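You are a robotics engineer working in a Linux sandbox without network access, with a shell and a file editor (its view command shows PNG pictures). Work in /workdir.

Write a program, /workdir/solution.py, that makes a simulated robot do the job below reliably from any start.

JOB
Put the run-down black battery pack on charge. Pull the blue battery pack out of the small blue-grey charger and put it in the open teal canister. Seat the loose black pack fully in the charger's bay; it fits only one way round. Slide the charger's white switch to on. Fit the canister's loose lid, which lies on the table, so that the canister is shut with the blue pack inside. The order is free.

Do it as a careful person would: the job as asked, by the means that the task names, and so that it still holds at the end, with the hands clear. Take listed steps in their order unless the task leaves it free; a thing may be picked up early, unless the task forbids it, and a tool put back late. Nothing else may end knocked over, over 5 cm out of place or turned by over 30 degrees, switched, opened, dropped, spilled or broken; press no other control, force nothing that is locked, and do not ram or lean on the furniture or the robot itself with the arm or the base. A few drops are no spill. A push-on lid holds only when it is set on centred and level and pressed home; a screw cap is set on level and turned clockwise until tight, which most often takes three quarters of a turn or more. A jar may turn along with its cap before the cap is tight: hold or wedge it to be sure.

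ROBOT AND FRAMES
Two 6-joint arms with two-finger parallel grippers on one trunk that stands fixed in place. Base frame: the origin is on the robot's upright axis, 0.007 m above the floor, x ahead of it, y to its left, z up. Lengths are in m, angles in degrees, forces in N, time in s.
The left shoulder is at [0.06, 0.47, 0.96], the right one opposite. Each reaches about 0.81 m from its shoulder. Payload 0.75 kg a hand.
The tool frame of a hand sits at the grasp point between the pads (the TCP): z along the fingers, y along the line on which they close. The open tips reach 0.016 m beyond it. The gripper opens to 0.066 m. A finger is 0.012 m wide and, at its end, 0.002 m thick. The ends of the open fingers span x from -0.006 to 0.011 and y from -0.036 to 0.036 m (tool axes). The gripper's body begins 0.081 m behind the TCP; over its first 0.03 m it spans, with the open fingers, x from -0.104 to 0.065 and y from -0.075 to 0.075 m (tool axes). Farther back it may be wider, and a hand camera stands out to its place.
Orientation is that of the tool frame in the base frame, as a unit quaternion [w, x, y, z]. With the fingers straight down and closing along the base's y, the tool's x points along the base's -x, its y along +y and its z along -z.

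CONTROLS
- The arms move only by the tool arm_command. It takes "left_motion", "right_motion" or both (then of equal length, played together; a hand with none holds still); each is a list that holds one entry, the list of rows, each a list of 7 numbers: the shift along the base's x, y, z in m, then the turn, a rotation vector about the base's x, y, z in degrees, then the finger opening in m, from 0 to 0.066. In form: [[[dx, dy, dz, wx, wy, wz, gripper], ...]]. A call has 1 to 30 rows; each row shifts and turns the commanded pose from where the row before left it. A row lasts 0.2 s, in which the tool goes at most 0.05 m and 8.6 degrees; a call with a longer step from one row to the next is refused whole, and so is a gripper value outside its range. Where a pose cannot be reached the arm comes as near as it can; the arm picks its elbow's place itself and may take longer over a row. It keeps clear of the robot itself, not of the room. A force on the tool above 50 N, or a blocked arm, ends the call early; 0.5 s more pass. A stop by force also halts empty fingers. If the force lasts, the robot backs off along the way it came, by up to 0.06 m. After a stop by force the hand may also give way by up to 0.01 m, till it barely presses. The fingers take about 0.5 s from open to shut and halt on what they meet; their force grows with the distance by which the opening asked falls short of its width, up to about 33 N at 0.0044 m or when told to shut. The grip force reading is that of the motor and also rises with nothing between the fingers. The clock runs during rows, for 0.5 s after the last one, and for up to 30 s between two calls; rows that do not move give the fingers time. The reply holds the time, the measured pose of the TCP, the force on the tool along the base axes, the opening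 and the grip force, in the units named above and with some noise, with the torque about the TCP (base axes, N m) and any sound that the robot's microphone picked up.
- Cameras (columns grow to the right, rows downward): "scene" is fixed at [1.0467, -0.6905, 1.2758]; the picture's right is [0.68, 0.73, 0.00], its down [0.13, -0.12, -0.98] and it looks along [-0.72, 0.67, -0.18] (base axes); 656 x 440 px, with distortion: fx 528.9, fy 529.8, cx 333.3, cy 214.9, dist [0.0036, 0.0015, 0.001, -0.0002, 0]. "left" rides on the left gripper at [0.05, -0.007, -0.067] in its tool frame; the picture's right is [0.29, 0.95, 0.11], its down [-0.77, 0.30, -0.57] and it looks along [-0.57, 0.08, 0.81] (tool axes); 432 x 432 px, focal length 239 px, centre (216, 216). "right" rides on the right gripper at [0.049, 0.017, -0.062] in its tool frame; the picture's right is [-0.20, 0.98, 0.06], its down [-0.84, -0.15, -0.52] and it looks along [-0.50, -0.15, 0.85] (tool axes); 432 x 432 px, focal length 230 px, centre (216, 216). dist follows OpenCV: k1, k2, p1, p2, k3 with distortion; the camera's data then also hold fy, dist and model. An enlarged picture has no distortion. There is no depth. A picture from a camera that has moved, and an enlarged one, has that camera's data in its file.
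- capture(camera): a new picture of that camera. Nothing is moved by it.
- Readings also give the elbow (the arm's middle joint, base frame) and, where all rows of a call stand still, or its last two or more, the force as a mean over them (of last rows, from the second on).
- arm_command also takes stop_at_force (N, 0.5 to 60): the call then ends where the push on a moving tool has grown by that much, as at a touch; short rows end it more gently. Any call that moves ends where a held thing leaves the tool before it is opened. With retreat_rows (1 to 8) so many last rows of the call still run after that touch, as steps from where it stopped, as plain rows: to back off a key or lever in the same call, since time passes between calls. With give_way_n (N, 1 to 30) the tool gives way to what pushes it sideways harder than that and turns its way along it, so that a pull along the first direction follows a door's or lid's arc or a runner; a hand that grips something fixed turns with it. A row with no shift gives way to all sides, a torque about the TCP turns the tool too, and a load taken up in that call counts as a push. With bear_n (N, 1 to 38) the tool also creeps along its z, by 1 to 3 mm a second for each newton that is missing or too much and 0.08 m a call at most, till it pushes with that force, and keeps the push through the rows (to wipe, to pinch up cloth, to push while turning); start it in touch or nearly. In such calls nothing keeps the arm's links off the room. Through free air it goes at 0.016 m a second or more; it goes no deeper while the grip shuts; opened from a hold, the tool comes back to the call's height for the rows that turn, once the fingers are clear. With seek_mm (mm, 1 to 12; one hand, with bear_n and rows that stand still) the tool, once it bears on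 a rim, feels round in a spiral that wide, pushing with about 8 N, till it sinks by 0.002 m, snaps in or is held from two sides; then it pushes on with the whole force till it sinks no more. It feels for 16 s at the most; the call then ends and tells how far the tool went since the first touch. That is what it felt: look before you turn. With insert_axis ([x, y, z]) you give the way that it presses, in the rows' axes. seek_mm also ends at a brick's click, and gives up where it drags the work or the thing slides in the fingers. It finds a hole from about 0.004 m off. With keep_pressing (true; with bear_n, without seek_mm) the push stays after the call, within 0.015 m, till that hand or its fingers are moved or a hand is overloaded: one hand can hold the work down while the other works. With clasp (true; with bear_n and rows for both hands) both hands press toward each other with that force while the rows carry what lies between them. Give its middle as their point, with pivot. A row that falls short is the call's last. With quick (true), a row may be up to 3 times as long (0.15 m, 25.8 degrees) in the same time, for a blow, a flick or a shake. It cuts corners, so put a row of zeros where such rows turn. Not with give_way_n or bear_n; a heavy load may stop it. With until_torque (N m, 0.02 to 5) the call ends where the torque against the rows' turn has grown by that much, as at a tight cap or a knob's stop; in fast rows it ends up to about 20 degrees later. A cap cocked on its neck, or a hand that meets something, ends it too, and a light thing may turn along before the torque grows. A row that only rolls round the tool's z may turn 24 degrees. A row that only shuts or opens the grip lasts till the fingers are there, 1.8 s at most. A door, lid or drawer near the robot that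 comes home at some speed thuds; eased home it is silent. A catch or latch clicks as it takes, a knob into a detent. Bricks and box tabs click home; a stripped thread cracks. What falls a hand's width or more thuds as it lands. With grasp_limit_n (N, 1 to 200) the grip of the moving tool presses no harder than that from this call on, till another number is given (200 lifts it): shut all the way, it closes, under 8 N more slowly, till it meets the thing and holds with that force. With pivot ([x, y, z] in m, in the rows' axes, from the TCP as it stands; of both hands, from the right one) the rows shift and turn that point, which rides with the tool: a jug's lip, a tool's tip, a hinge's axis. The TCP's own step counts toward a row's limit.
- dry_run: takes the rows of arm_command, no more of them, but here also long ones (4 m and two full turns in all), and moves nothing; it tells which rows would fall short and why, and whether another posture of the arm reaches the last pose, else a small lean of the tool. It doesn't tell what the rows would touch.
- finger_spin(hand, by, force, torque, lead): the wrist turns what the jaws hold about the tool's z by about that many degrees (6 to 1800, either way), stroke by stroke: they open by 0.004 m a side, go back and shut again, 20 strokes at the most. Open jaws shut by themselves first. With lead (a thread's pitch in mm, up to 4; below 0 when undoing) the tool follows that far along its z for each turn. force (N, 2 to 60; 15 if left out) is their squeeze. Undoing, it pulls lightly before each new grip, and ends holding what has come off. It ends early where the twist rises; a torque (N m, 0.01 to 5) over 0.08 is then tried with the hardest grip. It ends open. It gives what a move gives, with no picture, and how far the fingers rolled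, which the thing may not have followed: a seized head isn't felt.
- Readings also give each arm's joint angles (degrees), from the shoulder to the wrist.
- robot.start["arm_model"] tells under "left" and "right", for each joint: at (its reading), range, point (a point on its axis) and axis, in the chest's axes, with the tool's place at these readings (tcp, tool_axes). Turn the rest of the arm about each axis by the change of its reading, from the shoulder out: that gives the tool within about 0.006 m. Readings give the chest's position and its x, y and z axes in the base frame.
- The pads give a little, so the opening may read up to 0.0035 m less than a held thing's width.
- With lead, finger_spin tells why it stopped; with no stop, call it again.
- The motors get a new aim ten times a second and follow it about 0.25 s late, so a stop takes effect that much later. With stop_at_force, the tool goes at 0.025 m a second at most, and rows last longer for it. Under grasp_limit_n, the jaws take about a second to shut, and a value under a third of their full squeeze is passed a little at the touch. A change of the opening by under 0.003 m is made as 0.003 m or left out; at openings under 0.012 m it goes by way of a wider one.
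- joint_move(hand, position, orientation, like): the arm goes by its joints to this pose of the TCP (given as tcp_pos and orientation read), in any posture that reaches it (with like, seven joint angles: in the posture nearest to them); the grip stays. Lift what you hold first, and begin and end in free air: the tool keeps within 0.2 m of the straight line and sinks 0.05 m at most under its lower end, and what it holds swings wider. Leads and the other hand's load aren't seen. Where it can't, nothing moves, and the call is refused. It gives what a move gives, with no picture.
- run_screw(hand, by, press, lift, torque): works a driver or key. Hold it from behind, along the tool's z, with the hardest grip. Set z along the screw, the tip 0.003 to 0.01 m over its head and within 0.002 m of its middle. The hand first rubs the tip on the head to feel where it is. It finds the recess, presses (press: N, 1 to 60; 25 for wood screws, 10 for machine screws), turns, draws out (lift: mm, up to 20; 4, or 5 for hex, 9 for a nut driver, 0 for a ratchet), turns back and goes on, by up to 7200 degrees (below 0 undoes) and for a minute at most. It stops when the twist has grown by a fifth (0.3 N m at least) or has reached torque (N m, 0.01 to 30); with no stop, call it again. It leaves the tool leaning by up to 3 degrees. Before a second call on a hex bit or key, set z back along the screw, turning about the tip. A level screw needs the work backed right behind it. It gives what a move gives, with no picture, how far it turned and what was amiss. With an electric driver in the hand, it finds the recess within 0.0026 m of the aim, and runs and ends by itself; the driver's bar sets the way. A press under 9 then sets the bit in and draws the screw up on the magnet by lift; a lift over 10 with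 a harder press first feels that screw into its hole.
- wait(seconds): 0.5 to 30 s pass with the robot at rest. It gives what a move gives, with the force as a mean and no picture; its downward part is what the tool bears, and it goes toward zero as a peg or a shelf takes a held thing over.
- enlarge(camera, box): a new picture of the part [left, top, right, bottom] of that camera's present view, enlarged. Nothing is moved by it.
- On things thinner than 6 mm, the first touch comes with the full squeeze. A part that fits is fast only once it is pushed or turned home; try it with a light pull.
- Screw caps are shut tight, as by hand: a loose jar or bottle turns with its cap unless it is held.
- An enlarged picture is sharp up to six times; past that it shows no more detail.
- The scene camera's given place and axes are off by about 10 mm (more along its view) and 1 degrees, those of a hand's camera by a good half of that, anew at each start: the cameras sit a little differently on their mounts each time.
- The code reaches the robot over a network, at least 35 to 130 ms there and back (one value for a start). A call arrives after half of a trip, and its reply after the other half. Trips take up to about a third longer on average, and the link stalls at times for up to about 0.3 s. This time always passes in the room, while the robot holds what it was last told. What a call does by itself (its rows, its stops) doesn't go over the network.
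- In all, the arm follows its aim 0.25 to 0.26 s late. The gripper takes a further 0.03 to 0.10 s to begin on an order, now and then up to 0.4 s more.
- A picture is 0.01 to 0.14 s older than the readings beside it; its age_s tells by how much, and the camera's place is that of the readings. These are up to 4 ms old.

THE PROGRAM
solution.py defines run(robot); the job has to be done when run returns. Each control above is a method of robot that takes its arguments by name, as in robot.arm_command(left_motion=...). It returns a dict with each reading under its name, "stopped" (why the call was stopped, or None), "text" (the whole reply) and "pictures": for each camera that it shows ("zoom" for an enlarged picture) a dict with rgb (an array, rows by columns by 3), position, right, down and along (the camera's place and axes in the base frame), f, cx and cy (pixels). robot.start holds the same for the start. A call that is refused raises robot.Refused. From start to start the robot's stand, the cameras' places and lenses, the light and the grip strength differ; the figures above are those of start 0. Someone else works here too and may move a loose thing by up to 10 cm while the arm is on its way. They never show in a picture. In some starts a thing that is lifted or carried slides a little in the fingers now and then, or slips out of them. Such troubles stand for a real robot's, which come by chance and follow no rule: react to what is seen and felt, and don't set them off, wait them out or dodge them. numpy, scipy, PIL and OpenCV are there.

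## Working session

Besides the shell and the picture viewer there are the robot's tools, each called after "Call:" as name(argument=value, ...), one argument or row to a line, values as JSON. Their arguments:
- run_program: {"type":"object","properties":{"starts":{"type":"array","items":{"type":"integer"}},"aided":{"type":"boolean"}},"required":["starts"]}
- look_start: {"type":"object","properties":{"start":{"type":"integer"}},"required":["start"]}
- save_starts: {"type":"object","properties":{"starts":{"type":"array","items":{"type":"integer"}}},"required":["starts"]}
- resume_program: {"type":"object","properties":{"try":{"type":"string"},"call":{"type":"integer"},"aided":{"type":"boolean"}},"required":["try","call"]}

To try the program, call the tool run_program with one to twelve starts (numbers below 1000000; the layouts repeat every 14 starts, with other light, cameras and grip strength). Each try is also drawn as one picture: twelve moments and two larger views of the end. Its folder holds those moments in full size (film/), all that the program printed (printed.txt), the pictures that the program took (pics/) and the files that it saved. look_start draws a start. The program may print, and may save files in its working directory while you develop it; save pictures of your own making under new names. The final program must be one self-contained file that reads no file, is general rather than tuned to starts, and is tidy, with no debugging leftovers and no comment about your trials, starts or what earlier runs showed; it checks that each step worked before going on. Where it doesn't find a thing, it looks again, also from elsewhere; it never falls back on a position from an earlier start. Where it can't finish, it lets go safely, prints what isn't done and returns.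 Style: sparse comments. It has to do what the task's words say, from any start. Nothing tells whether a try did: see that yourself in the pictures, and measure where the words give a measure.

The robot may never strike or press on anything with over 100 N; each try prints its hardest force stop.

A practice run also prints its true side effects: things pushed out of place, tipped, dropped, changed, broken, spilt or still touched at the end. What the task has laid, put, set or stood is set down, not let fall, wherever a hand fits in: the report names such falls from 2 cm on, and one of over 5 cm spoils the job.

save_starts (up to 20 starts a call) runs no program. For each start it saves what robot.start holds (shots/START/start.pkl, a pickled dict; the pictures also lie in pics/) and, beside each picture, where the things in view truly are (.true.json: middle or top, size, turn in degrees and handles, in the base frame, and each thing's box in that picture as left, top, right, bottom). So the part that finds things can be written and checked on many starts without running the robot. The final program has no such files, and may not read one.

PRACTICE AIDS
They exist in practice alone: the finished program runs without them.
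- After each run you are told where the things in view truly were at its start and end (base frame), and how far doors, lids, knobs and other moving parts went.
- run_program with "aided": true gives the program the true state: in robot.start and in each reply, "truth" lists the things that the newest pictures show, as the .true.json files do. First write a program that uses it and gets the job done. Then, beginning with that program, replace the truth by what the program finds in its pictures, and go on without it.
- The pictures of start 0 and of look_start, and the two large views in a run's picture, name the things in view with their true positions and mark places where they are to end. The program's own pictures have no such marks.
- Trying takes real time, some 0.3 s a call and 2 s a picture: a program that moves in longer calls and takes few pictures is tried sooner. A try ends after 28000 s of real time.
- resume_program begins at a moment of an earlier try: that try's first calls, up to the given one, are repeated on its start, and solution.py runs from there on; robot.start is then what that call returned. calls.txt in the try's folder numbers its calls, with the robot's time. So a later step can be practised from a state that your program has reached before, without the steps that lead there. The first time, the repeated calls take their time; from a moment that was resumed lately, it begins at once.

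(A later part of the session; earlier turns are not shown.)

```bash
cd /workdir && ls && cat b.sh && wc -l src/*.py
```

```text
an1.py
an2.py
an3.py
an4.py
an5.py
an6.py
b.sh
dev.py
ed.py
kin.py
lg.py
lib0.py
lst.py
main.py
mk3.sh
mkx.py
mkx2.py
mont.py
obs.pkl
off.py
pics
pp.sh
runs
sh.py
shc.py
shots
solution.py
src
src_031
src_036
src_038
src_046
src_old
ss.sh
start0
t1.py
t10.py
t11.py
t12.py
t13.py
t14.py
t15.py
t16.py
t17.py
t18.pkl
t18.py
t19.py
t2.py
t20.py
t21.py
t22.py
t23.py
t24.py
t25.py
t26.py
t27.py
t28.py
t29.py
t3.py
t30.py
t31.py
t32.py
t4.py
t5.py
t6.py
t7.py
t8.py
t9.py
tools.py
x.py
x_drop.py
x_flip.py
x_lid.py
x_push0.py
x_rock0.py
x_rock1.py
x_rock2.py
cat src/*.py ${1:-/dev/null} dev.py > solution.py && python3 -c "import solution"
   85 src/10_base.py
  319 src/20_fit.py
  316 src/30_hand.py
  164 src/40_things.py
  304 src/50_bench.py
  499 src/60_job.py
 1687 total
```

```bash
cd /workdir && cat src/50_bench.py
```

```text
# ---------------------------------------------------------------- seeing things and getting about

class Bench:
    """Keeps track of the things and moves the working arm among them."""

    SLACK, LOOSE = [0.01, 0.01, 0.01, 2.5, 2.5, 5], [0.01, 0.01, 0.01, 15, 15, 15]

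    def __init__(self, robot):
        self.arms = [Arm(robot, side) for side in ("right", "left")]
        self.arm = min(self.arms, key=lambda arm: round(abs(arm.pose.p[1]), 2))
        self.models = {"canister": CANISTER, "charger": charger_model(pack_box(BAY), switch_box()),
                       "lid": LID, "blue pack": Pack(), "black pack": Pack()}
        self.table = Table(self.arms, self.models)
        self.held = self.grasp = self.view = self.charger_place = None
        self.fallen = set()
        self.way_round = {}  # a pack looks alike from both sides, so its yaw is taken to be the one nearer to this

    def is_bay(self, view, pose):
        """Whether a pack's fit is only the outline of the empty bay."""
        pack, charger = pose.model, self.table["charger"]
        top = pose(2 * pack.middle)
        x, y, _ = np.abs(charger.inv()(view.at_height(view.project(top), charger.p[2] + COLLAR)) - BAY)
        if x > 0.009 or y > 0.016 or abs(wrap(pose.yaw - charger.yaw, 90)) > 5:
            return False
        return not pack.top[2] or top[2] < charger.p[2] + 0.055 or pack.marks(view, pose, Z) in ("label", "contacts")

    def best_fit(self, view, name, guesses, slack, share=0.55):
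        """The fit from these (model, pose) guesses that the picture bears out best, showing that share of its edges."""
        def merit(pose):
            model = pose.model
            if pose.count < share * model.edges(pose.inv()(view.pose.p))[:, 6].sum():
                return 0
            if not has_colour_of(name, view, pose):
                return 0
            if isinstance(model, Pack):
                if self.is_bay(view, pose):
                    return 0
                unlikely = 0.04 * (model is not self.models[name]) + np.interp(pose.tilt, (6, 12), (0, 0.08))
                return pose.score - model.misfit(view, pose) - unlikely
            return pose.score

        fits = sorted((fit(view, model, pose, slack) for model, pose in guesses), key=merit, reverse=True)
        fits = [polish(view, f.model, Pose(f.p, f.R if f.tilt > 8 else about(Z, f.yaw)), slack, f)
                for f in fits[:4] if merit(f) > 0.3]
        return max((f for f in fits if merit(f) > 0.7), key=merit, default=None)

    def guesses(self, view, name, heights, near=None):
        """Likely models and poses of a thing standing at one of these heights, near a place or all over the picture."""
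        model, found = self.models[name], []
        models, level, yaws, turns, keep = [model], {"canister": CAN_HEIGHT, "lid": SKIRT / 2}.get(name), [0], [0], 2
        if name == "charger":
            level, yaws, turns = DECK, np.arange(-45, 45, 6), [0, 90, 180, 270]
        elif isinstance(model, Pack):
            yaws, keep = np.arange(-90, 90, 10), 6
            if near is not None or name in self.fallen:
                models += [lie for lie in LIES if lie.size[2] != model.size[2]]
        for model, height in itertools.product(models, heights):
            centre = view.at_height(view.c * [1, 0.8] if near is None else view.project(near), height)
            radius = 0.85 * np.linalg.norm(centre - view.pose.p) if near is None else 0.035
            poses = search(view, model, centre, level or model.size[2], radius, yaws, keep)
            found += [(model, pose @ Pose(R=about(Z, yaw))) for pose in poses for yaw in turns]
        return found

    def track(self, view, name, wanted):
        """Fits a thing where it is known to be."""
        place, share = self.table[name], 0.55 if not wanted else 0.15 if name == "canister" else 0.3
        slack = self.LOOSE if name in self.fallen else self.SLACK
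        guesses = [(self.models[name], place)]
        if wanted:
            guesses += [(self.models[name], fit(view, self.models[name], place, [0.006, 0.006, 0.001, 0.3, 0.3, 3], capture=capture))
                        for capture in (12, 20)]
        pose = self.best_fit(view, name, guesses, slack, share)
        if wanted and pose and isinstance(pose.model, Pack) and pose.score < 0.92:
            pose = self.best_fit(view, name, guesses + self.guesses(view, name, [place.p[2]], place.p), slack, share)
        return pose

    def hunt(self, view, name):
        """Searches the whole picture for a thing that stands on the table."""
        heights, slack = [self.table.height], self.SLACK
        if not self.table.known:
            heights, slack = view.pose.p[2] - np.geomspace(0.24, 0.48, 9), [0.02, 0.02, 0.02, 4, 4, 6]
        return self.best_fit(view, name, self.guesses(view, name, heights), slack)

    def hunt_fallen(self, view, name):
        """Searches the whole picture for a thing that may lie on or against another."""
        heights = self.table.height + np.array([0, DECK / 2, COLLAR, CAN_HEIGHT - SKIRT][:3 + (name == "lid")])
        return self.best_fit(view, name, self.guesses(view, name, heights), self.LOOSE)

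    def rested(self, name, pose):
        """A pack's pose slid along the line of sight, which a picture leaves vague, to where it has support."""
        model = pose.model
        points, ray = pose(model.skin() * [0.6, 0.6, 1]), unit(pose(model.middle) - self.view.pose.p) * 0.002
        way = 1 if self.gap(points, [name]) > 0 else -1
        steps = next((n for n in range(30) if way * self.gap(points + way * n * ray, [name]) <= 0), 0)
        return pose.shifted(way * steps * ray)

    def note(self, name, pose):
        """Takes in a sighting; False if it cannot be right."""
        table, model, rest = self.table, pose.model, pose
        if isinstance(model, Pack):
            if abs(wrap(pose.yaw - self.way_round.get(name, table["charger"].yaw))) > 90:
                pose.R = pose.R @ about(Z, 180)
            model, rest = model.as_seen(self.view, pose), self.rested(name, pose)
        if name in self.fallen and (pose.tilt > 10 or rest.p[2] > table.height + 0.012):
            table.put(name, rest, perched=True)
        elif not table.see(self.arm, name, pose):
            return False
        self.models[name] = model
        return True

    def fit_held_lid(self, view):
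        slack, pivot, rng = np.array([0.004, 0.0005, 0.004, 8, 8, 8]), KNOB * Z, np.random.default_rng(0)
        best = fit(view, LID, self.grasp, slack, pivot=pivot)
        for scale, capture in itertools.product([0.4] * 5 + [1.3] * 40 + [0.4] * 10, (30, 6)):
            if best.score > 0.85:
                break
            base, off = best if scale < 1 else self.grasp, rng.normal(size=6) * slack * scale
            first = base.turned(turn(np.radians(off[3:])), base(pivot)).shifted(off[:3])
            best = max(best, fit(view, LID, self.grasp, slack, first, pivot, capture), key=lambda f: f.score)
        return best

    def fit_held_pack(self, view, pack):
        """Seen from above, only the flat of the upper face counts: other edges are easily mixed up with the bay's."""
        top, model = 2 * pack.middle, pack
        if angle(self.grasp.inv()(view.pose.p) - top, Z) < 28:
            model = pack_box(top - 0.004 * Z, np.r_[pack.size[:2] - 0.0016, 0.004], foot=1, crease=0)
        fits = [fit(view, model, start, [0.003, 0.0015, 0.003, 1, 3, 1], pivot=top, capture=4)
                for start in (self.grasp, *slid([view], model, self.grasp, (0.012, 0.002, 0.013), 8))]
        return max(fits, key=lambda f: f.score - 15 * np.linalg.norm(f(top) - self.grasp(top)))

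    def regard_load(self):
        """Measures how the held thing sits in the fingers."""
        view, model = copy.copy(self.view), self.models[self.held]
        view.pose = self.arm.pose.inv() @ view.pose
        if model is LID:
            best = self.fit_held_lid(view)
        else:
            view.hidden = 0 * view.hidden
            best = self.fit_held_pack(view, model)
            if best.score > 0.75:
                self.models[self.held] = model.as_seen(self.view, self.arm.pose @ best)
        if best.score > 0.6:
            self.grasp = best

    def look(self, *wanted, anywhere=False):
        """Takes a picture, refreshes all known things in it and searches the table, or anywhere, for the wanted ones.

        Gives the things seen, each with whether the sighting is a sure one.
        """
        arm, table, seen = self.arm, self.table, {}
        view = self.view = arm.look()
        table.drift(arm)
        if self.held:
            self.regard_load()
            view.hidden |= view.outline((arm.pose @ self.grasp)(self.models[self.held].corners()), 6)
        rest = copy.copy(view)
        for name, known in [(n, True) for n in self.models if n in table.known] + [(n, False) for n in wanted]:
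            if name not in seen and name != self.held:
                fallen = name in self.fallen
                pose = self.track(view if fallen else rest, name, name in wanted) if known else self.hunt(rest, name)
                if fallen and not known and not (pose and pose.score > 0.85):
                    pose = (self.hunt_fallen(view, name) or pose) if anywhere else None
                if pose and self.note(name, pose):
                    seen[name] = known or (pose.score > 0.87 and not fallen)
                    rest.hidden = rest.hidden | view.outline(pose(pose.model.corners()), 1)
                    view.pose = rest.pose = arm.camera
        return seen

    def shown(self, points, hand):
        """The share of the points that would show past the fingers and their load from a hand pose."""
        view = copy.copy(self.view)
        view.pose = hand @ self.arm.on_tool
        return view.shows(view.project(points), 15).mean()

    def look_at(self, point, name, aside, anywhere):
        """Looks down at a point for a thing, from as near to above it as the arm gets."""
        arm, options = self.arm, []
        bearing = heading(point - arm.shoulder)
        for back, lean, more in itertools.product(np.arange(0, 0.3, 0.03), range(30, 61, 6), (0, 12)):
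            R = attitude(bearing + (aside + more) * arm.outward, lean)
            eye = point - R @ [-0.085, 0, 0.33] - back * about(Z, bearing) @ X
            options.append(Pose(eye - R @ arm.on_tool.p, R))
        spot = next((pose for pose in options if self.room(pose) > 0.03 and arm.reaches(pose)), None)
        if spot is None:
            return {}
        self.travel(spot)
        return self.look(name, anywhere=anywhere)

    def find(self, name, near=None):
        """Looks for a thing from here, then round its last place, then all round the charger."""
        table, seen = self.table, self.look(name)
        charger = table["charger"].p
        near = (table[name].p if near is None else near) * [1, 1, 0] + table.height * Z
        wider = [charger + [x, y, 0] for x in (-0.2, -0.03, 0.14) for y in (-0.3, -0.1, 0.1, 0.3)]
        places = [near, near - 0.1 * Y, near + 0.1 * Y, near, charger, *sorted(wider, key=lambda p: np.linalg.norm(p - near))]
        for i, place in enumerate(places):
            if seen.get(name):
                break
            if i == 3 and name not in ("canister", "charger"):
                self.fallen.add(name)
            seen = self.look_at(place, name, 40 if i % 4 == 3 else 12, i >= 3)
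            if name in seen and not seen[name]:
                seen = self.look_at(table[name].p, name, 26, i >= 3)
        if not seen.get(name):
            raise Trouble(f"cannot find the {name}")

    def survey(self, attempt):
        """Finds the charger from the height at which the hands start, then the other things round it."""
        table, arms = self.table, sorted(self.arms, key=lambda arm: arm is not self.arm)
        for (x, y), arm in itertools.product(((0.42, 0.2), (0.45, 0.45), (0.38, 0.03)), arms):
            point = np.array([x, y * arm.outward, arm.chain(arm.home)[0].p[2]])
            azimuth = heading(point - arm.shoulder) + 25 * arm.outward
            spot = next(filter(arm.reaches, (Pose(point, attitude(azimuth, lean)) for lean in range(38, 70, 6))), None)
            if spot:
                self.use(arm)
                self.travel(spot)
                if self.look("charger"):
                    break
        else:
            raise Trouble("cannot find the charger")
        self.find("canister", near=table["charger"].p)
        for name, beside, ahead in (("lid", "canister", 0.15), ("black pack", "charger", -0.15)):
            with contextlib.suppress(Trouble):
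                self.find(name, near=table[beside].p + ahead * X)
        self.charger_place = table["charger"].p

    def use(self, arm):
        if arm is not self.arm:
            self.park()
            self.arm = arm

    def park(self):
        arm = self.arm
        place = [arm.shoulder[0] + 0.26, arm.shoulder[1], arm.chain(arm.home)[0].p[2] + 0.03]
        self.travel(Pose(place, attitude(25 * arm.outward, 25)))

    def gap(self, points, skip=()):
        """The least distance from the points to the table and the things on it."""
        gaps = [self.models[name].gap(self.table[name].inv()(points)) for name in self.table.known if name not in skip]
        return min([2 * (points[:, 2].min() - self.table.height), *gaps])

    def room(self, pose, opening=None, skip=()):
        """The gap round the hand and its load."""
        points = hand_points(self.arm.opening if opening is None else opening)
        if self.held and self.held not in skip:
            points = np.vstack([points, self.grasp(self.models[self.held].skin())])
        return self.gap(pose(points), skip)

    def choose(self, options, skip=(), opening=lambda pose: OPEN):
        """Of poses listed best first, the first with ample room and reach, or else the one with most; None if none."""
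        most, choice = 0.0, None
        for pose in options:
            room = min(self.room(pose, opening(pose), skip), 0.003 + self.arm.spare(pose.shifted(0.012 * Z)))
            if room > most + 0.002 and self.arm.reaches(pose) and self.arm.reaches(self.arm.raised(pose, 0.05)):
                most, choice = room, pose
                choice.room = room
                if room > 0.014:
                    break
        return choice

    def approach(self, name, plan, height=0.045):
        """Hovers over the pose that `plan` gives, and plans anew till a look at the named thing changes nothing."""
        hover = None
        for _ in range(6):
            target = plan()
            if target is None:
                raise Trouble("there is no room for the hand")
            before, hover = hover, self.arm.raised(target, height)
            if not hover.near(self.arm.pose, 0.012, 8):
                self.travel(hover)
            if before and hover.near(before, 0.012, 8):
                return target
            if name:
                self.find(name)
            else:
                self.look()
        raise Trouble("things keep moving")

    def travel(self, target):
        """Goes to a pose by the lowest way that keeps clear of everything."""
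        arm = self.arm
        goal = arm.posture(target)
        if goal is None:
            raise Trouble("a place is out of reach")
        if arm.adrift:
            arm.anchor()
        ends, ways = [(pose.p, self.room(pose)) for pose in (arm.pose, target)], []
        rises = np.array(list(itertools.product((0, 0.03, 0.06, 0.1, 0.15, 0.22), repeat=2)))
        for first, last in sorted(rises, key=lambda rise: 4 * max(rise + [arm.pose.p[2], target.p[2]]) + sum(rise)):
            vias = [arm.solve(arm.raised(arm.chain(q)[0], rise), q).clip(*arm.limits.T)
                    for q, rise in ((arm.q, first), (goal, last)) if rise]
            path = [q for a, b in zip([arm.q, *vias], [*vias, goal]) for q in arm.sweep(a, b)]
            poses = [arm.chain(q)[0] for q in path]
            spare = min(self.room(pose) - min([0.03] + [room - 0.003 + 0.2 * np.linalg.norm(pose.p - p) for p, room in ends])
                        for pose in poses)
            ways.append((min(spare, 0) - 0.06 * max(pose.p[2] for pose in poses), spare, path))
            if spare > 0:
                break
        _, spare, path = max(ways, key=lambda way: way[0])
        if spare < -0.02:
            raise Trouble("the way is not clear")
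        arm.follow(path)
```

```bash
cd /workdir && cat src/60_job.py
```

```text
# ---------------------------------------------------------------- picking up and putting down

class Handler(Bench):
    def __init__(self, robot):
        super().__init__(robot)
        self.picked_at = {}

    def nearest_arm(self, *names):
        return min(self.arms, key=lambda arm: max(np.linalg.norm(arm.shoulder - self.table[name].p) for name in names))

    def bearing(self, name):
        return heading(self.table[name].p - self.arm.shoulder)

    def side(self):
        """To which side of the arm's plane the hand points; to change that, the wrist has to roll right round."""
        pose = self.arm.pose
        return np.sign(wrap(heading(pose.R[:, 0]) - heading(pose.p - self.arm.shoulder)))

    def hold(self, name, pose):
        """Notes a thing as held; the pads have centred it, and squared it if it is a pack."""
        model, grasp = self.models[name], self.arm.pose.inv() @ pose
        grip = grasp(model.parts[-1].corners().mean(0))
        if isinstance(model, Pack):
            grasp = grasp.turned(swing(grasp.R @ grasp.R[1].round(), Y), grip)
        self.held, self.grasp = name, grasp.shifted(-grip * Y)
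        self.table.known.discard(name)
        self.fallen.discard(name)

    def pick(self, name, *kinds):
        """Picks a thing up. Each kind gives grasps in the thing's frame; a later kind serves where none before does."""
        arm, table = self.arm, self.table

        def width(hand):
            return np.ptp(table[name](self.models[name].parts[-1].corners()) @ hand.R[:, 1])

        def opening(hand):
            return min(width(hand) + 0.021, OPEN)

        def plan():
            for kind in kinds:
                if choice := self.choose((table[name] @ grasp for grasp in kind()), [name], opening):
                    return choice
            table.known.discard(name)
            raise Trouble(f"cannot get at the {name}")

        if name not in table.known:
            self.find(name)
        target = self.approach(name, plan)
        arm.move(target.shifted(0.016 * Z), opening=opening(target))
        arm.settle(target)
        arm.grip(0)
        if not -0.006 < arm.opening - width(target) < 0.003:
            self.fallen.add(name)
            table.known.discard(name)
            raise Trouble(f"the fingers missed the {name}")
        if not table.perched[name]:
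            self.picked_at[name] = target
        self.hold(name, table[name])
        arm.lift(0.015)
        self.look()

    def leave(self, lost=False):
        """Notes that the load is no longer held."""
        name, pose, self.held = self.held, self.arm.pose @ self.grasp, None
        self.table.put(name, pose)
        self.way_round[name] = pose.yaw
        if lost:
            self.table.known.remove(name)
            self.fallen.add(name)

    def let_go(self):
        self.arm.grip(min(self.arm.opening + 0.011, OPEN))
        self.arm.lift(0.04)
        self.arm.grip(OPEN)

    def spot(self, grasps):
        """A hand pose that stands the load before the charger, such that one of the grasps can take it again."""
        arm, charger, most, choice = self.arm, self.table["charger"], 0, None
        hand = self.grasp.inv()
        hand = hand.shifted(-min(hand(hand_points(OPEN))[:, 2].min(), 0) * Z)
        ahead = self.bearing("charger") - heading(hand.R[:, 2])
        for aside, x, y in itertools.product((20, 35, 50, -20, 70, -50, 90, -90, 120, -120, 150, -150, 180),
                                             (-0.11, -0.14, -0.17, -0.2), (-0.02, 0.01, -0.05, 0.04, -0.09)):
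            place = Pose(charger([x, y, 0]), about(Z, ahead + aside * arm.outward))
            here = self.choose([(place @ hand).shifted(0.01 * Z)])
            if here and here.room > most + 0.002:
                again = self.choose([place @ grasp for grasp in grasps], skip=[self.held]) if grasps else here
                room = min(here.room, again.room) if again else 0
                if room > most + 0.002:
                    most, choice = room, place @ hand
                if room > 0.014:
                    break
        return choice

    def set_down(self, grasps=()):
        arm = self.arm
        before = self.picked_at.get(self.held)
        target = self.approach(None, lambda: (self.spot(grasps) or before) if grasps else (before or self.spot(())), 0.04)
        arm.move(target.shifted(0.01 * Z))
        arm.touch_down(target.p[2])
        self.leave()
        self.let_go()

    def any_grasps(self, name):
        size = self.models[name].size
        azimuths = sorted(range(0, 360, 90), key=lambda a: abs(wrap(self.table[name].yaw + a - self.bearing(name))))
        for off, lean, azimuth in itertools.product((0, -1, 1), (25, 35, 12, 45, 0, -15, -30, 55), azimuths):
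            aside = about(Z, azimuth) @ X * off * (size / 2 - 0.008)
            yield by_tips(aside + (size[2] - (0.011 if off else 0.016)) * Z, attitude(azimuth, lean))

    def righting_grasps(self, name):
        """Grasps halfway between a pack's upper face and the side that has to come up."""
        pack = self.models[name]
        sides = (X, -X) if pack.top[2] or name == "blue pack" else (pack.top,)
        attitudes = [attitude(heading(-way * side), way * lean) for lean in (40, 35, 45) for side in sides for way in (1, -1)]
        return [by_tips(pack.middle + 0.002 * R[:, 2], R) for R in attitudes]

    def fetch(self, name, grasps):
        """Gets a pack into the fingers by one of the grasps, setting it down and taking it anew as often as needed."""
        def toppled():
            top = self.models[name].top
            return top[0] != 0 if name == "blue pack" else top[2] < 1

        def wanted():
            return self.righting_grasps(name) if toppled() else grasps()

        for _ in range(8):
            if self.held:
                hand = self.grasp.inv()
                if any(hand.near(grasp, 0.009, 14) and hand(TIP * Z)[2] > grasp(TIP * Z)[2] - 0.006 for grasp in wanted()):
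                    if not toppled():
                        return
                    self.models[name], frame = self.models[name].tipped(-unit(hand.R[:, 2] * [1, 1, 0]).round())
                    self.grasp = self.grasp @ frame
                self.set_down(wanted())
            self.pick(name, wanted, lambda: self.any_grasps(name))
        raise Trouble(f"cannot get a good hold of the {name}")

    def press(self, forces):
        """Bears down harder and harder till something snaps in."""
        arm, q = self.arm, self.arm.q
        with contextlib.suppress(Trouble):
            for force in forces:
                if not arm.snapped:
                    arm.bear(force, q, arm.UPRIGHT)
            arm.bear(4, share=arm.UPRIGHT)

    def press_home(self, top, opening):
        """Presses the load into its seat through the grip and, if that does not hold, with the fingertips on its top."""
        arm, name = self.arm, self.held
        self.press((14, 22, 28, 34))
        pose, self.held = arm.pose @ self.grasp, None
        self.table.put(name, pose, perched=True)
        self.way_round[name] = pose.yaw
        self.fallen.add(name)
        on_top = by_toes(pose(top * Z), arm.pose.R)
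        self.persist(lambda attempt: self.let_go())
        if not arm.snapped:
            arm.grip(opening)
            arm.settle(on_top.shifted(0.008 * Z))
            arm.touch_down(on_top.p[2])
            self.press((14, 26, 36, 43, 49, 54))
            self.persist(lambda attempt: arm.lift(0.04))
            arm.grip(OPEN)
        if not arm.snapped:
            raise Trouble(f"the {name} does not snap in")
        self.table.known.remove(name)

    def persist(self, step):
        for attempt in range(8):
            try:
                if attempt:
                    self.recover()
                return step(attempt)
            except Trouble:
                if attempt == 7:
                    raise

    def recover(self):
        """After a mishap: finds out whether the load is still there, and backs off upward."""
        arm = self.arm
        if self.held:
            arm.grip(0)
            if arm.opening < 0.012:
                self.leave(lost=True)
        else:
            arm.grip(min(arm.opening + 0.006, OPEN))
        for _ in range(4):
            arm.lift(0.03)
            if self.room(arm.pose, OPEN) > 0.003:
                break
        if not self.held:
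            arm.grip(OPEN)


# ---------------------------------------------------------------- the job

class Job(Handler):
    presses = 0

    def over_collar(self, lean):
        """Fingers astride the pack in the bay, their tips on the charger behind it."""
        charger = self.table["charger"]
        toe = [0.047, 0, max(DECK, COLLAR - 0.0115 / np.tan(np.radians(lean + 17.8)))]
        return charger @ by_toes(np.array(toe), attitude(0, lean))

    def lever_out(self, height, force):
        """The fingertips hold the light charger down while the fingers lever the pack out."""
        arm, width = self.arm, self.arm.opening
        arm.grip(width + 0.0035)
        arm.touch_down(height)
        arm.bear(force)
        arm.grip(0)
        if arm.opening > width + 0.002:
            raise Trouble("a finger is caught on the charger")
        gripped = arm.pose
        for _ in range(3):
            pose = arm.pose
            arm.move(pose.turned(about(pose.R[:, 1], -2.5), pose([0, 0, TIP]) + 0.05 * Z), press=force - 4)
            if arm.popped:
                break
        arm.move(arm.pose.shifted(0.003 * Z), 0.0007, press=0)
        return gripped

    def pull_blue(self, attempt):
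        if self.held or "blue pack" in self.fallen:
            return
        self.use(self.nearest_arm("charger"))
        arm = self.arm

        def plan():
            return self.over_collar(next((a + 8 for a in range(23, 47) if arm.reaches(self.over_collar(a))), 54))

        target = self.approach("charger", plan)
        arm.move(target.shifted(0.014 * Z), opening=0.06)
        arm.settle(target.shifted(0.007 * Z), 0.002)
        arm.grip(0)
        if not -0.009 < arm.opening - PACK_SIZE[1] < -0.002:
            raise Trouble("the fingers missed the blue pack")
        gripped = arm.pose if arm.popped else self.lever_out(target.p[2], min(24 + 4 * attempt, 32))
        if arm.popped:
            arm.lift(0.009)
        if not arm.popped:
            arm.move(gripped.shifted(0.001 * Z), 0.002, press=0)
            raise Trouble("the blue pack does not come out")
        self.hold("blue pack", arm.pose @ gripped.inv() @ self.table["charger"] @ Pose(BAY))
        self.models["charger"] = charger_model(switch_box())
        arm.lift(0.025)
        self.look()

    def across(self):
        """Grasps across the pack near one end, which leave the hand narrow enough for the canister."""
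        _, length, height = self.models["blue pack"].size
        least = angle(self.way_in(1)[-1].R[:, 2], -Z) - 6
        return [by_tips(np.array([0, (length / 2 - 0.01) * way, height - 0.009]), attitude(90 * way, lean))
                for lean in (least, least + 8, least + 16) for way in (1, -1)]

    def way_in(self, side):
        """Poses that lead the fingers down the middle of the canister, as upright and as deep as the hand goes."""
        canister, azimuth, way = self.table["canister"], self.bearing("canister") + 14 * side, []

        def pose(height, lean):
            inside = np.clip((CAN_HEIGHT - height) / np.cos(np.radians(lean)), 0, 0.065)
            tips = canister.p + about(Z, azimuth) @ [0.004 + inside * np.sin(np.radians(lean)), 0, height]
            return by_tips(tips, attitude(azimuth, lean))

        for height in np.arange(CAN_HEIGHT + 0.06, 0.03, -0.005):
            best = next(filter(self.arm.reaches, (pose(height, lean) for lean in range(14, 56))), None)
            if best is None or CANISTER.gap(canister.inv()(best(HAND_BODY))) < 0.002:
                break
            way.append(best)
        if len(way) < 17:
            raise Trouble("the canister is out of reach")
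        return way

    def blue_is_inside(self):
        """Looks into the canister for a patch that is bluer than its white floor."""
        self.approach("canister", lambda: self.way_in(self.side())[0], 0)
        if not self.view.pose.near(self.arm.camera, 0.02, 10):
            self.look()
        view, canister, wall = self.view, self.table["canister"], CANISTER.parts[0]
        floor, mouth = (view.outline(canister(wall.ring(CAN_RADIUS - 0.004, z))) for z in (CAN_FLOOR, CAN_HEIGHT))
        red, _, blue = view.rgb[(floor & mouth) > view.hidden].T + 8.0
        return len(red) > 50 and np.mean(blue / red > 1.2 * np.median(blue / red)) > 0.025

    def stow_blue(self, attempt):
        arm, table = self.arm, self.table
        over_mouth = np.linalg.norm((table["blue pack"].p - table["canister"].p)[:2]) < CAN_RADIUS + 0.04
        if not self.held and "blue pack" not in table.known and over_mouth and self.blue_is_inside():
            return
        self.fetch("blue pack", self.across)
        side = self.side()
        self.approach("canister", lambda: self.way_in(side)[0], 0)
        way = self.way_in(side)
        postures = [arm.posture(pose) for pose in way]
        arm.follow(postures[1:-6:2])
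        arm.settle(way[-6])
        arm.follow(postures[-5:], press=0)
        arm.grip(arm.opening + 0.005)
        self.leave(lost=True)
        arm.grip(0.02)
        arm.follow(postures[:-6:-1] + postures[-6::-2], press=0)
        arm.grip(OPEN)
        if not self.blue_is_inside():
            raise Trouble("the blue pack is not in the canister")

    def by_ends(self):
        """Grasps by the pack's ends, leaning so that the arm reaches the bay with them."""
        def grasp(lean):
            return by_tips(np.array([0.005, 0, 0.014]), attitude(0, lean))

        over_bay = self.table["charger"] @ Pose(BAY + 0.03 * Z)
        least = next((lean for lean in range(30, 50, 2) if self.arm.reaches(over_bay @ grasp(lean - 4))), 50)
        return [grasp(least + more) for more in (0, -4, 8)]

    def pack_in_bay(self):
        """Looks at the charger, which may have slid, and gives the held pack's pose from the middle of the bay."""
        self.table.put("charger", self.table["charger"])
        self.look("charger")
        return (self.table["charger"] @ Pose(BAY)).inv() @ self.arm.pose @ self.grasp

    def seat_black(self, attempt):
        """One corner goes in first and is slid into the bay's corner, which guides the rest."""
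        arm, table = self.arm, self.table
        if self.presses == 3:
            self.presses += 1
            self.way_round["black pack"] += 180  # it does not fit this way round
        self.fetch("black pack", self.by_ends)

        def seated():
            return table["charger"] @ Pose(BAY) @ self.grasp.inv()

        arm.move(self.approach("charger", seated, 0.035).shifted(0.014 * Z))
        self.look("charger")
        charger = table["charger"]
        toward = np.array([-1, np.sign(charger.inv()(arm.shoulder)[1]), 0])
        corner, slide = toward * PACK_SIZE / 2, 0.003
        tilted = seated().turned(turn(charger.R @ np.radians([-5 * toward[1], -7, 0])), charger(BAY + corner))
        arm.settle(tilted.shifted(0.008 * Z - 0.002 * charger.R @ toward))
        arm.touch_down(tilted.p[2] + 0.002)
        floor = arm.pose.p[2]
        arm.bear(6)
        for press in (5, 2, 0):
            place = arm.pose.p + charger.R @ (toward * slide)
            arm.move(Pose([*place[:2], min(place[2], floor)], tilted.R), 0.0015, press=press)
            gap = (corner - self.pack_in_bay()(corner)) * toward
            if gap.max() < 0.0005:
                break
            slide = np.clip(gap + 0.002, 0, 0.005)
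        arm.move(arm.pose.turned(seated().R @ arm.pose.R.T, (arm.pose @ self.grasp)(corner)), 0.0015, press=6)
        if self.pack_in_bay().p[2] > 0.003 + 0.0005 * attempt and not arm.snapped:
            raise Trouble("the black pack has caught on the bay's rim")
        self.presses += 1
        self.press_home(PACK_SIZE[2], 0)
        self.models["charger"] = charger_model(pack_box(BAY), switch_box())

    def put_back(self, attempt):
        """Takes the charger by the seated pack and slides it back, if it has crept from its place."""
        arm, table = self.arm, self.table
        self.find("charger")
        shift = (self.charger_place - table["charger"].p) * [1, 1, 0]
        if np.linalg.norm(shift) < 0.028 or attempt > 2:
            return

        def plan():
            poses = (table["charger"] @ by_tips(BAY + [0.005, 0, 0.014], attitude(0, lean)) for lean in range(34, 58, 4))
            return next((pose for pose in poses if arm.reaches(pose.shifted(shift + 0.02 * Z))), None)

        target = self.approach("charger", plan)
        arm.settle(target)
        arm.grip(PACK_SIZE[1] - 0.007)
        arm.move(target.shifted(shift), 0.003, press=3)
        self.let_go()
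        table.put("charger", table["charger"].shifted(shift))

    def switch_slid(self):
        """How far the switch stands from its off end."""
        self.find("charger")
        charger, tight = self.table["charger"], [0.0007] * 3 + [0.5] * 3
        return max(np.arange(0, SWITCH_TRAVEL + 0.001, 0.002),
                   key=lambda slid: fit(self.view, Model(switch_box(slid)), charger, tight, capture=2).score)

    def switch_on(self, attempt):
        """One finger goes behind the switch and one against the charger's side, so that the charger stays put."""
        arm, table = self.arm, self.table

        def squeezes():
            for skew, lean in itertools.product((0, 6, 12, 18), range(30, 47, 4)):
                tips = np.array([SWITCH_OFF[0] + 0.001 - 0.0004 * skew * arm.outward, -0.0275, DECK])
                yield table["charger"] @ by_tips(tips, attitude(-skew * arm.outward, lean, 20))

        target = self.approach("charger", lambda: self.choose(squeezes(), skip=["charger"]))
        arm.move(target.shifted(0.02 * Z), opening=0.058)
        arm.settle(target)
        arm.heard = ""
        with contextlib.suppress(Trouble):
            arm.move(target.shifted(table["charger"].R @ [0, -SWITCH_TRAVEL / 2, 0]), 0.002, opening=0.037, press=0)
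        for opening in (0.0335, 0.03):
            if "click" not in arm.heard:
                arm.grip(opening)
        self.let_go()
        self.models["charger"] = charger_model(pack_box(BAY), switch_box(SWITCH_TRAVEL))
        if self.switch_slid() < SWITCH_TRAVEL - (0.005 if "click" in arm.heard or attempt else 0.003):
            raise Trouble("the switch is not on")

    def by_knob(self):
        """Grasps by the lid's knob, leaning so that the arm reaches over the canister with them."""
        arm, over_mouth = self.arm, self.table["canister"]((CAN_HEIGHT + KNOB + 0.01) * Z)
        for lean in range(30, 61, 3):
            if arm.reaches(by_tips(over_mouth, attitude(self.bearing("canister") + 15, lean - 5))):
                for aside, side in itertools.product((12, 8, 18, 25, 33, 42), (1, -1)):
                    R = attitude(self.bearing("lid") - self.table["lid"].yaw + aside * side * arm.outward, lean)
                    yield by_tips(KNOB * Z + 0.008 * R[:, 2], R)

    def hook_lid(self, shut):
        """Dips the lid's near side over the rim and draws it against the canister's wall, which centres it."""
        arm, mouth = self.arm, self.table["canister"](CAN_HEIGHT * Z)
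        ahead = unit(shut.R[:, 0] * [1, 1, 0])
        tilted = shut.shifted(0.012 * Z).turned(about(np.cross(ahead, Z), 10), mouth).shifted(-0.008 * ahead)
        arm.lift(0.012)
        arm.settle(tilted.shifted(0.012 * Z))
        arm.touch_down(tilted.p[2])
        arm.move(arm.pose.shifted(0.012 * ahead), 0.0015, press=3)
        arm.move(arm.pose.turned(shut.R @ arm.pose.R.T, mouth - CAN_RADIUS * ahead), 0.002, press=3)

    def shut_canister(self, attempt):
        if not self.held:
            if "lid" not in self.table.known:
                self.find("lid")
            self.use(self.nearest_arm("lid", "canister"))
            self.pick("lid", self.by_knob)
        arm, table, side = self.arm, self.table, self.side()
        seat = (CAN_HEIGHT - 0.012) * Z

        def shut():
            pose = Pose(table["canister"](seat)) @ self.grasp.inv()
            pose = pose.turned(about(Z, self.bearing("canister") + 15 * side - heading(pose.R[:, 0])), table["canister"].p)
            if not arm.reaches(pose.shifted(0.022 * Z)):
                self.set_down()
                raise Trouble("the lid has turned too far in the fingers")
            return pose

        rim, pose = table["canister"](CANISTER.parts[0].ring(CAN_RADIUS, CAN_HEIGHT)), shut()
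        lookouts = [pose.shifted(about(Z, self.bearing("canister") + way) @ [-away, 0, 0.025 + away / 2])
                    for away in (0.06, 0.08, 0.11) for way in range(0, 360, 20)]
        self.travel(max(filter(arm.reaches, lookouts), key=lambda spot: min(self.shown(rim, spot), 0.45), default=lookouts[0]))
        self.find("canister")
        self.travel(arm.raised(shut(), 0.04))
        self.look()
        arm.settle(shut().shifted(0.021 * Z), 0.0012)
        height = shut().p[2]
        for force in (6, 10, 10, 14, 14):
            arm.touch_down(height)
            arm.bear(force)
            self.look()
            lid = table["canister"].inv() @ arm.pose @ self.grasp
            if arm.snapped or (lid.p[2] < seat[2] + 0.004 + 0.001 * attempt and lid.tilt < 6):
                break
            if lid.tilt > 4:  # its low side is over the rim and draws the canister in under it
                arm.move(arm.pose.shifted(0.002 * Z - 0.005 * unit(table["canister"].R @ lid.R[:, 2] * [1, 1, 0])), 0.002, press=0)
            elif lid.p[2] > seat[2] + 0.009:
                self.hook_lid(shut())
        else:
            raise Trouble("the lid has caught on the rim")
        self.press_home(DOME, 0.03)
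        self.models["canister"] = Model(Round([(LID_RADIUS, 0), (LID_RADIUS, CAN_HEIGHT + 0.03)]))

    def empty_hand(self, attempt):
        if self.held:
            self.set_down()

    def work(self):
        """Does every step whose earlier step has worked."""
        steps = [("find the things", self.survey, None),
                 ("pull the blue pack out", self.pull_blue, self.survey),
                 ("put the blue pack in the canister", self.stow_blue, self.pull_blue),
                 ("seat the black pack", self.seat_black, self.pull_blue),
                 ("see that the charger is in its place", self.put_back, self.seat_black),
                 ("switch the charger on", self.switch_on, self.seat_black),
                 ("shut the canister", self.shut_canister, self.stow_blue),
                 ("move the hand clear", lambda attempt: self.park(), None)]
        done = [None]
        for words, step, earlier in steps:
            if earlier not in done:
                print(f"Not done: {words}.")
                continue
            self.arm.heard = ""
            try:
                self.persist(step)
                done.append(step)
            except Trouble as trouble:
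                print(f"Not done: {words} ({trouble}).")
                with contextlib.suppress(Trouble):
                    self.recover()
                    self.persist(self.empty_hand)


def run(robot):
    Job(robot).work()
```

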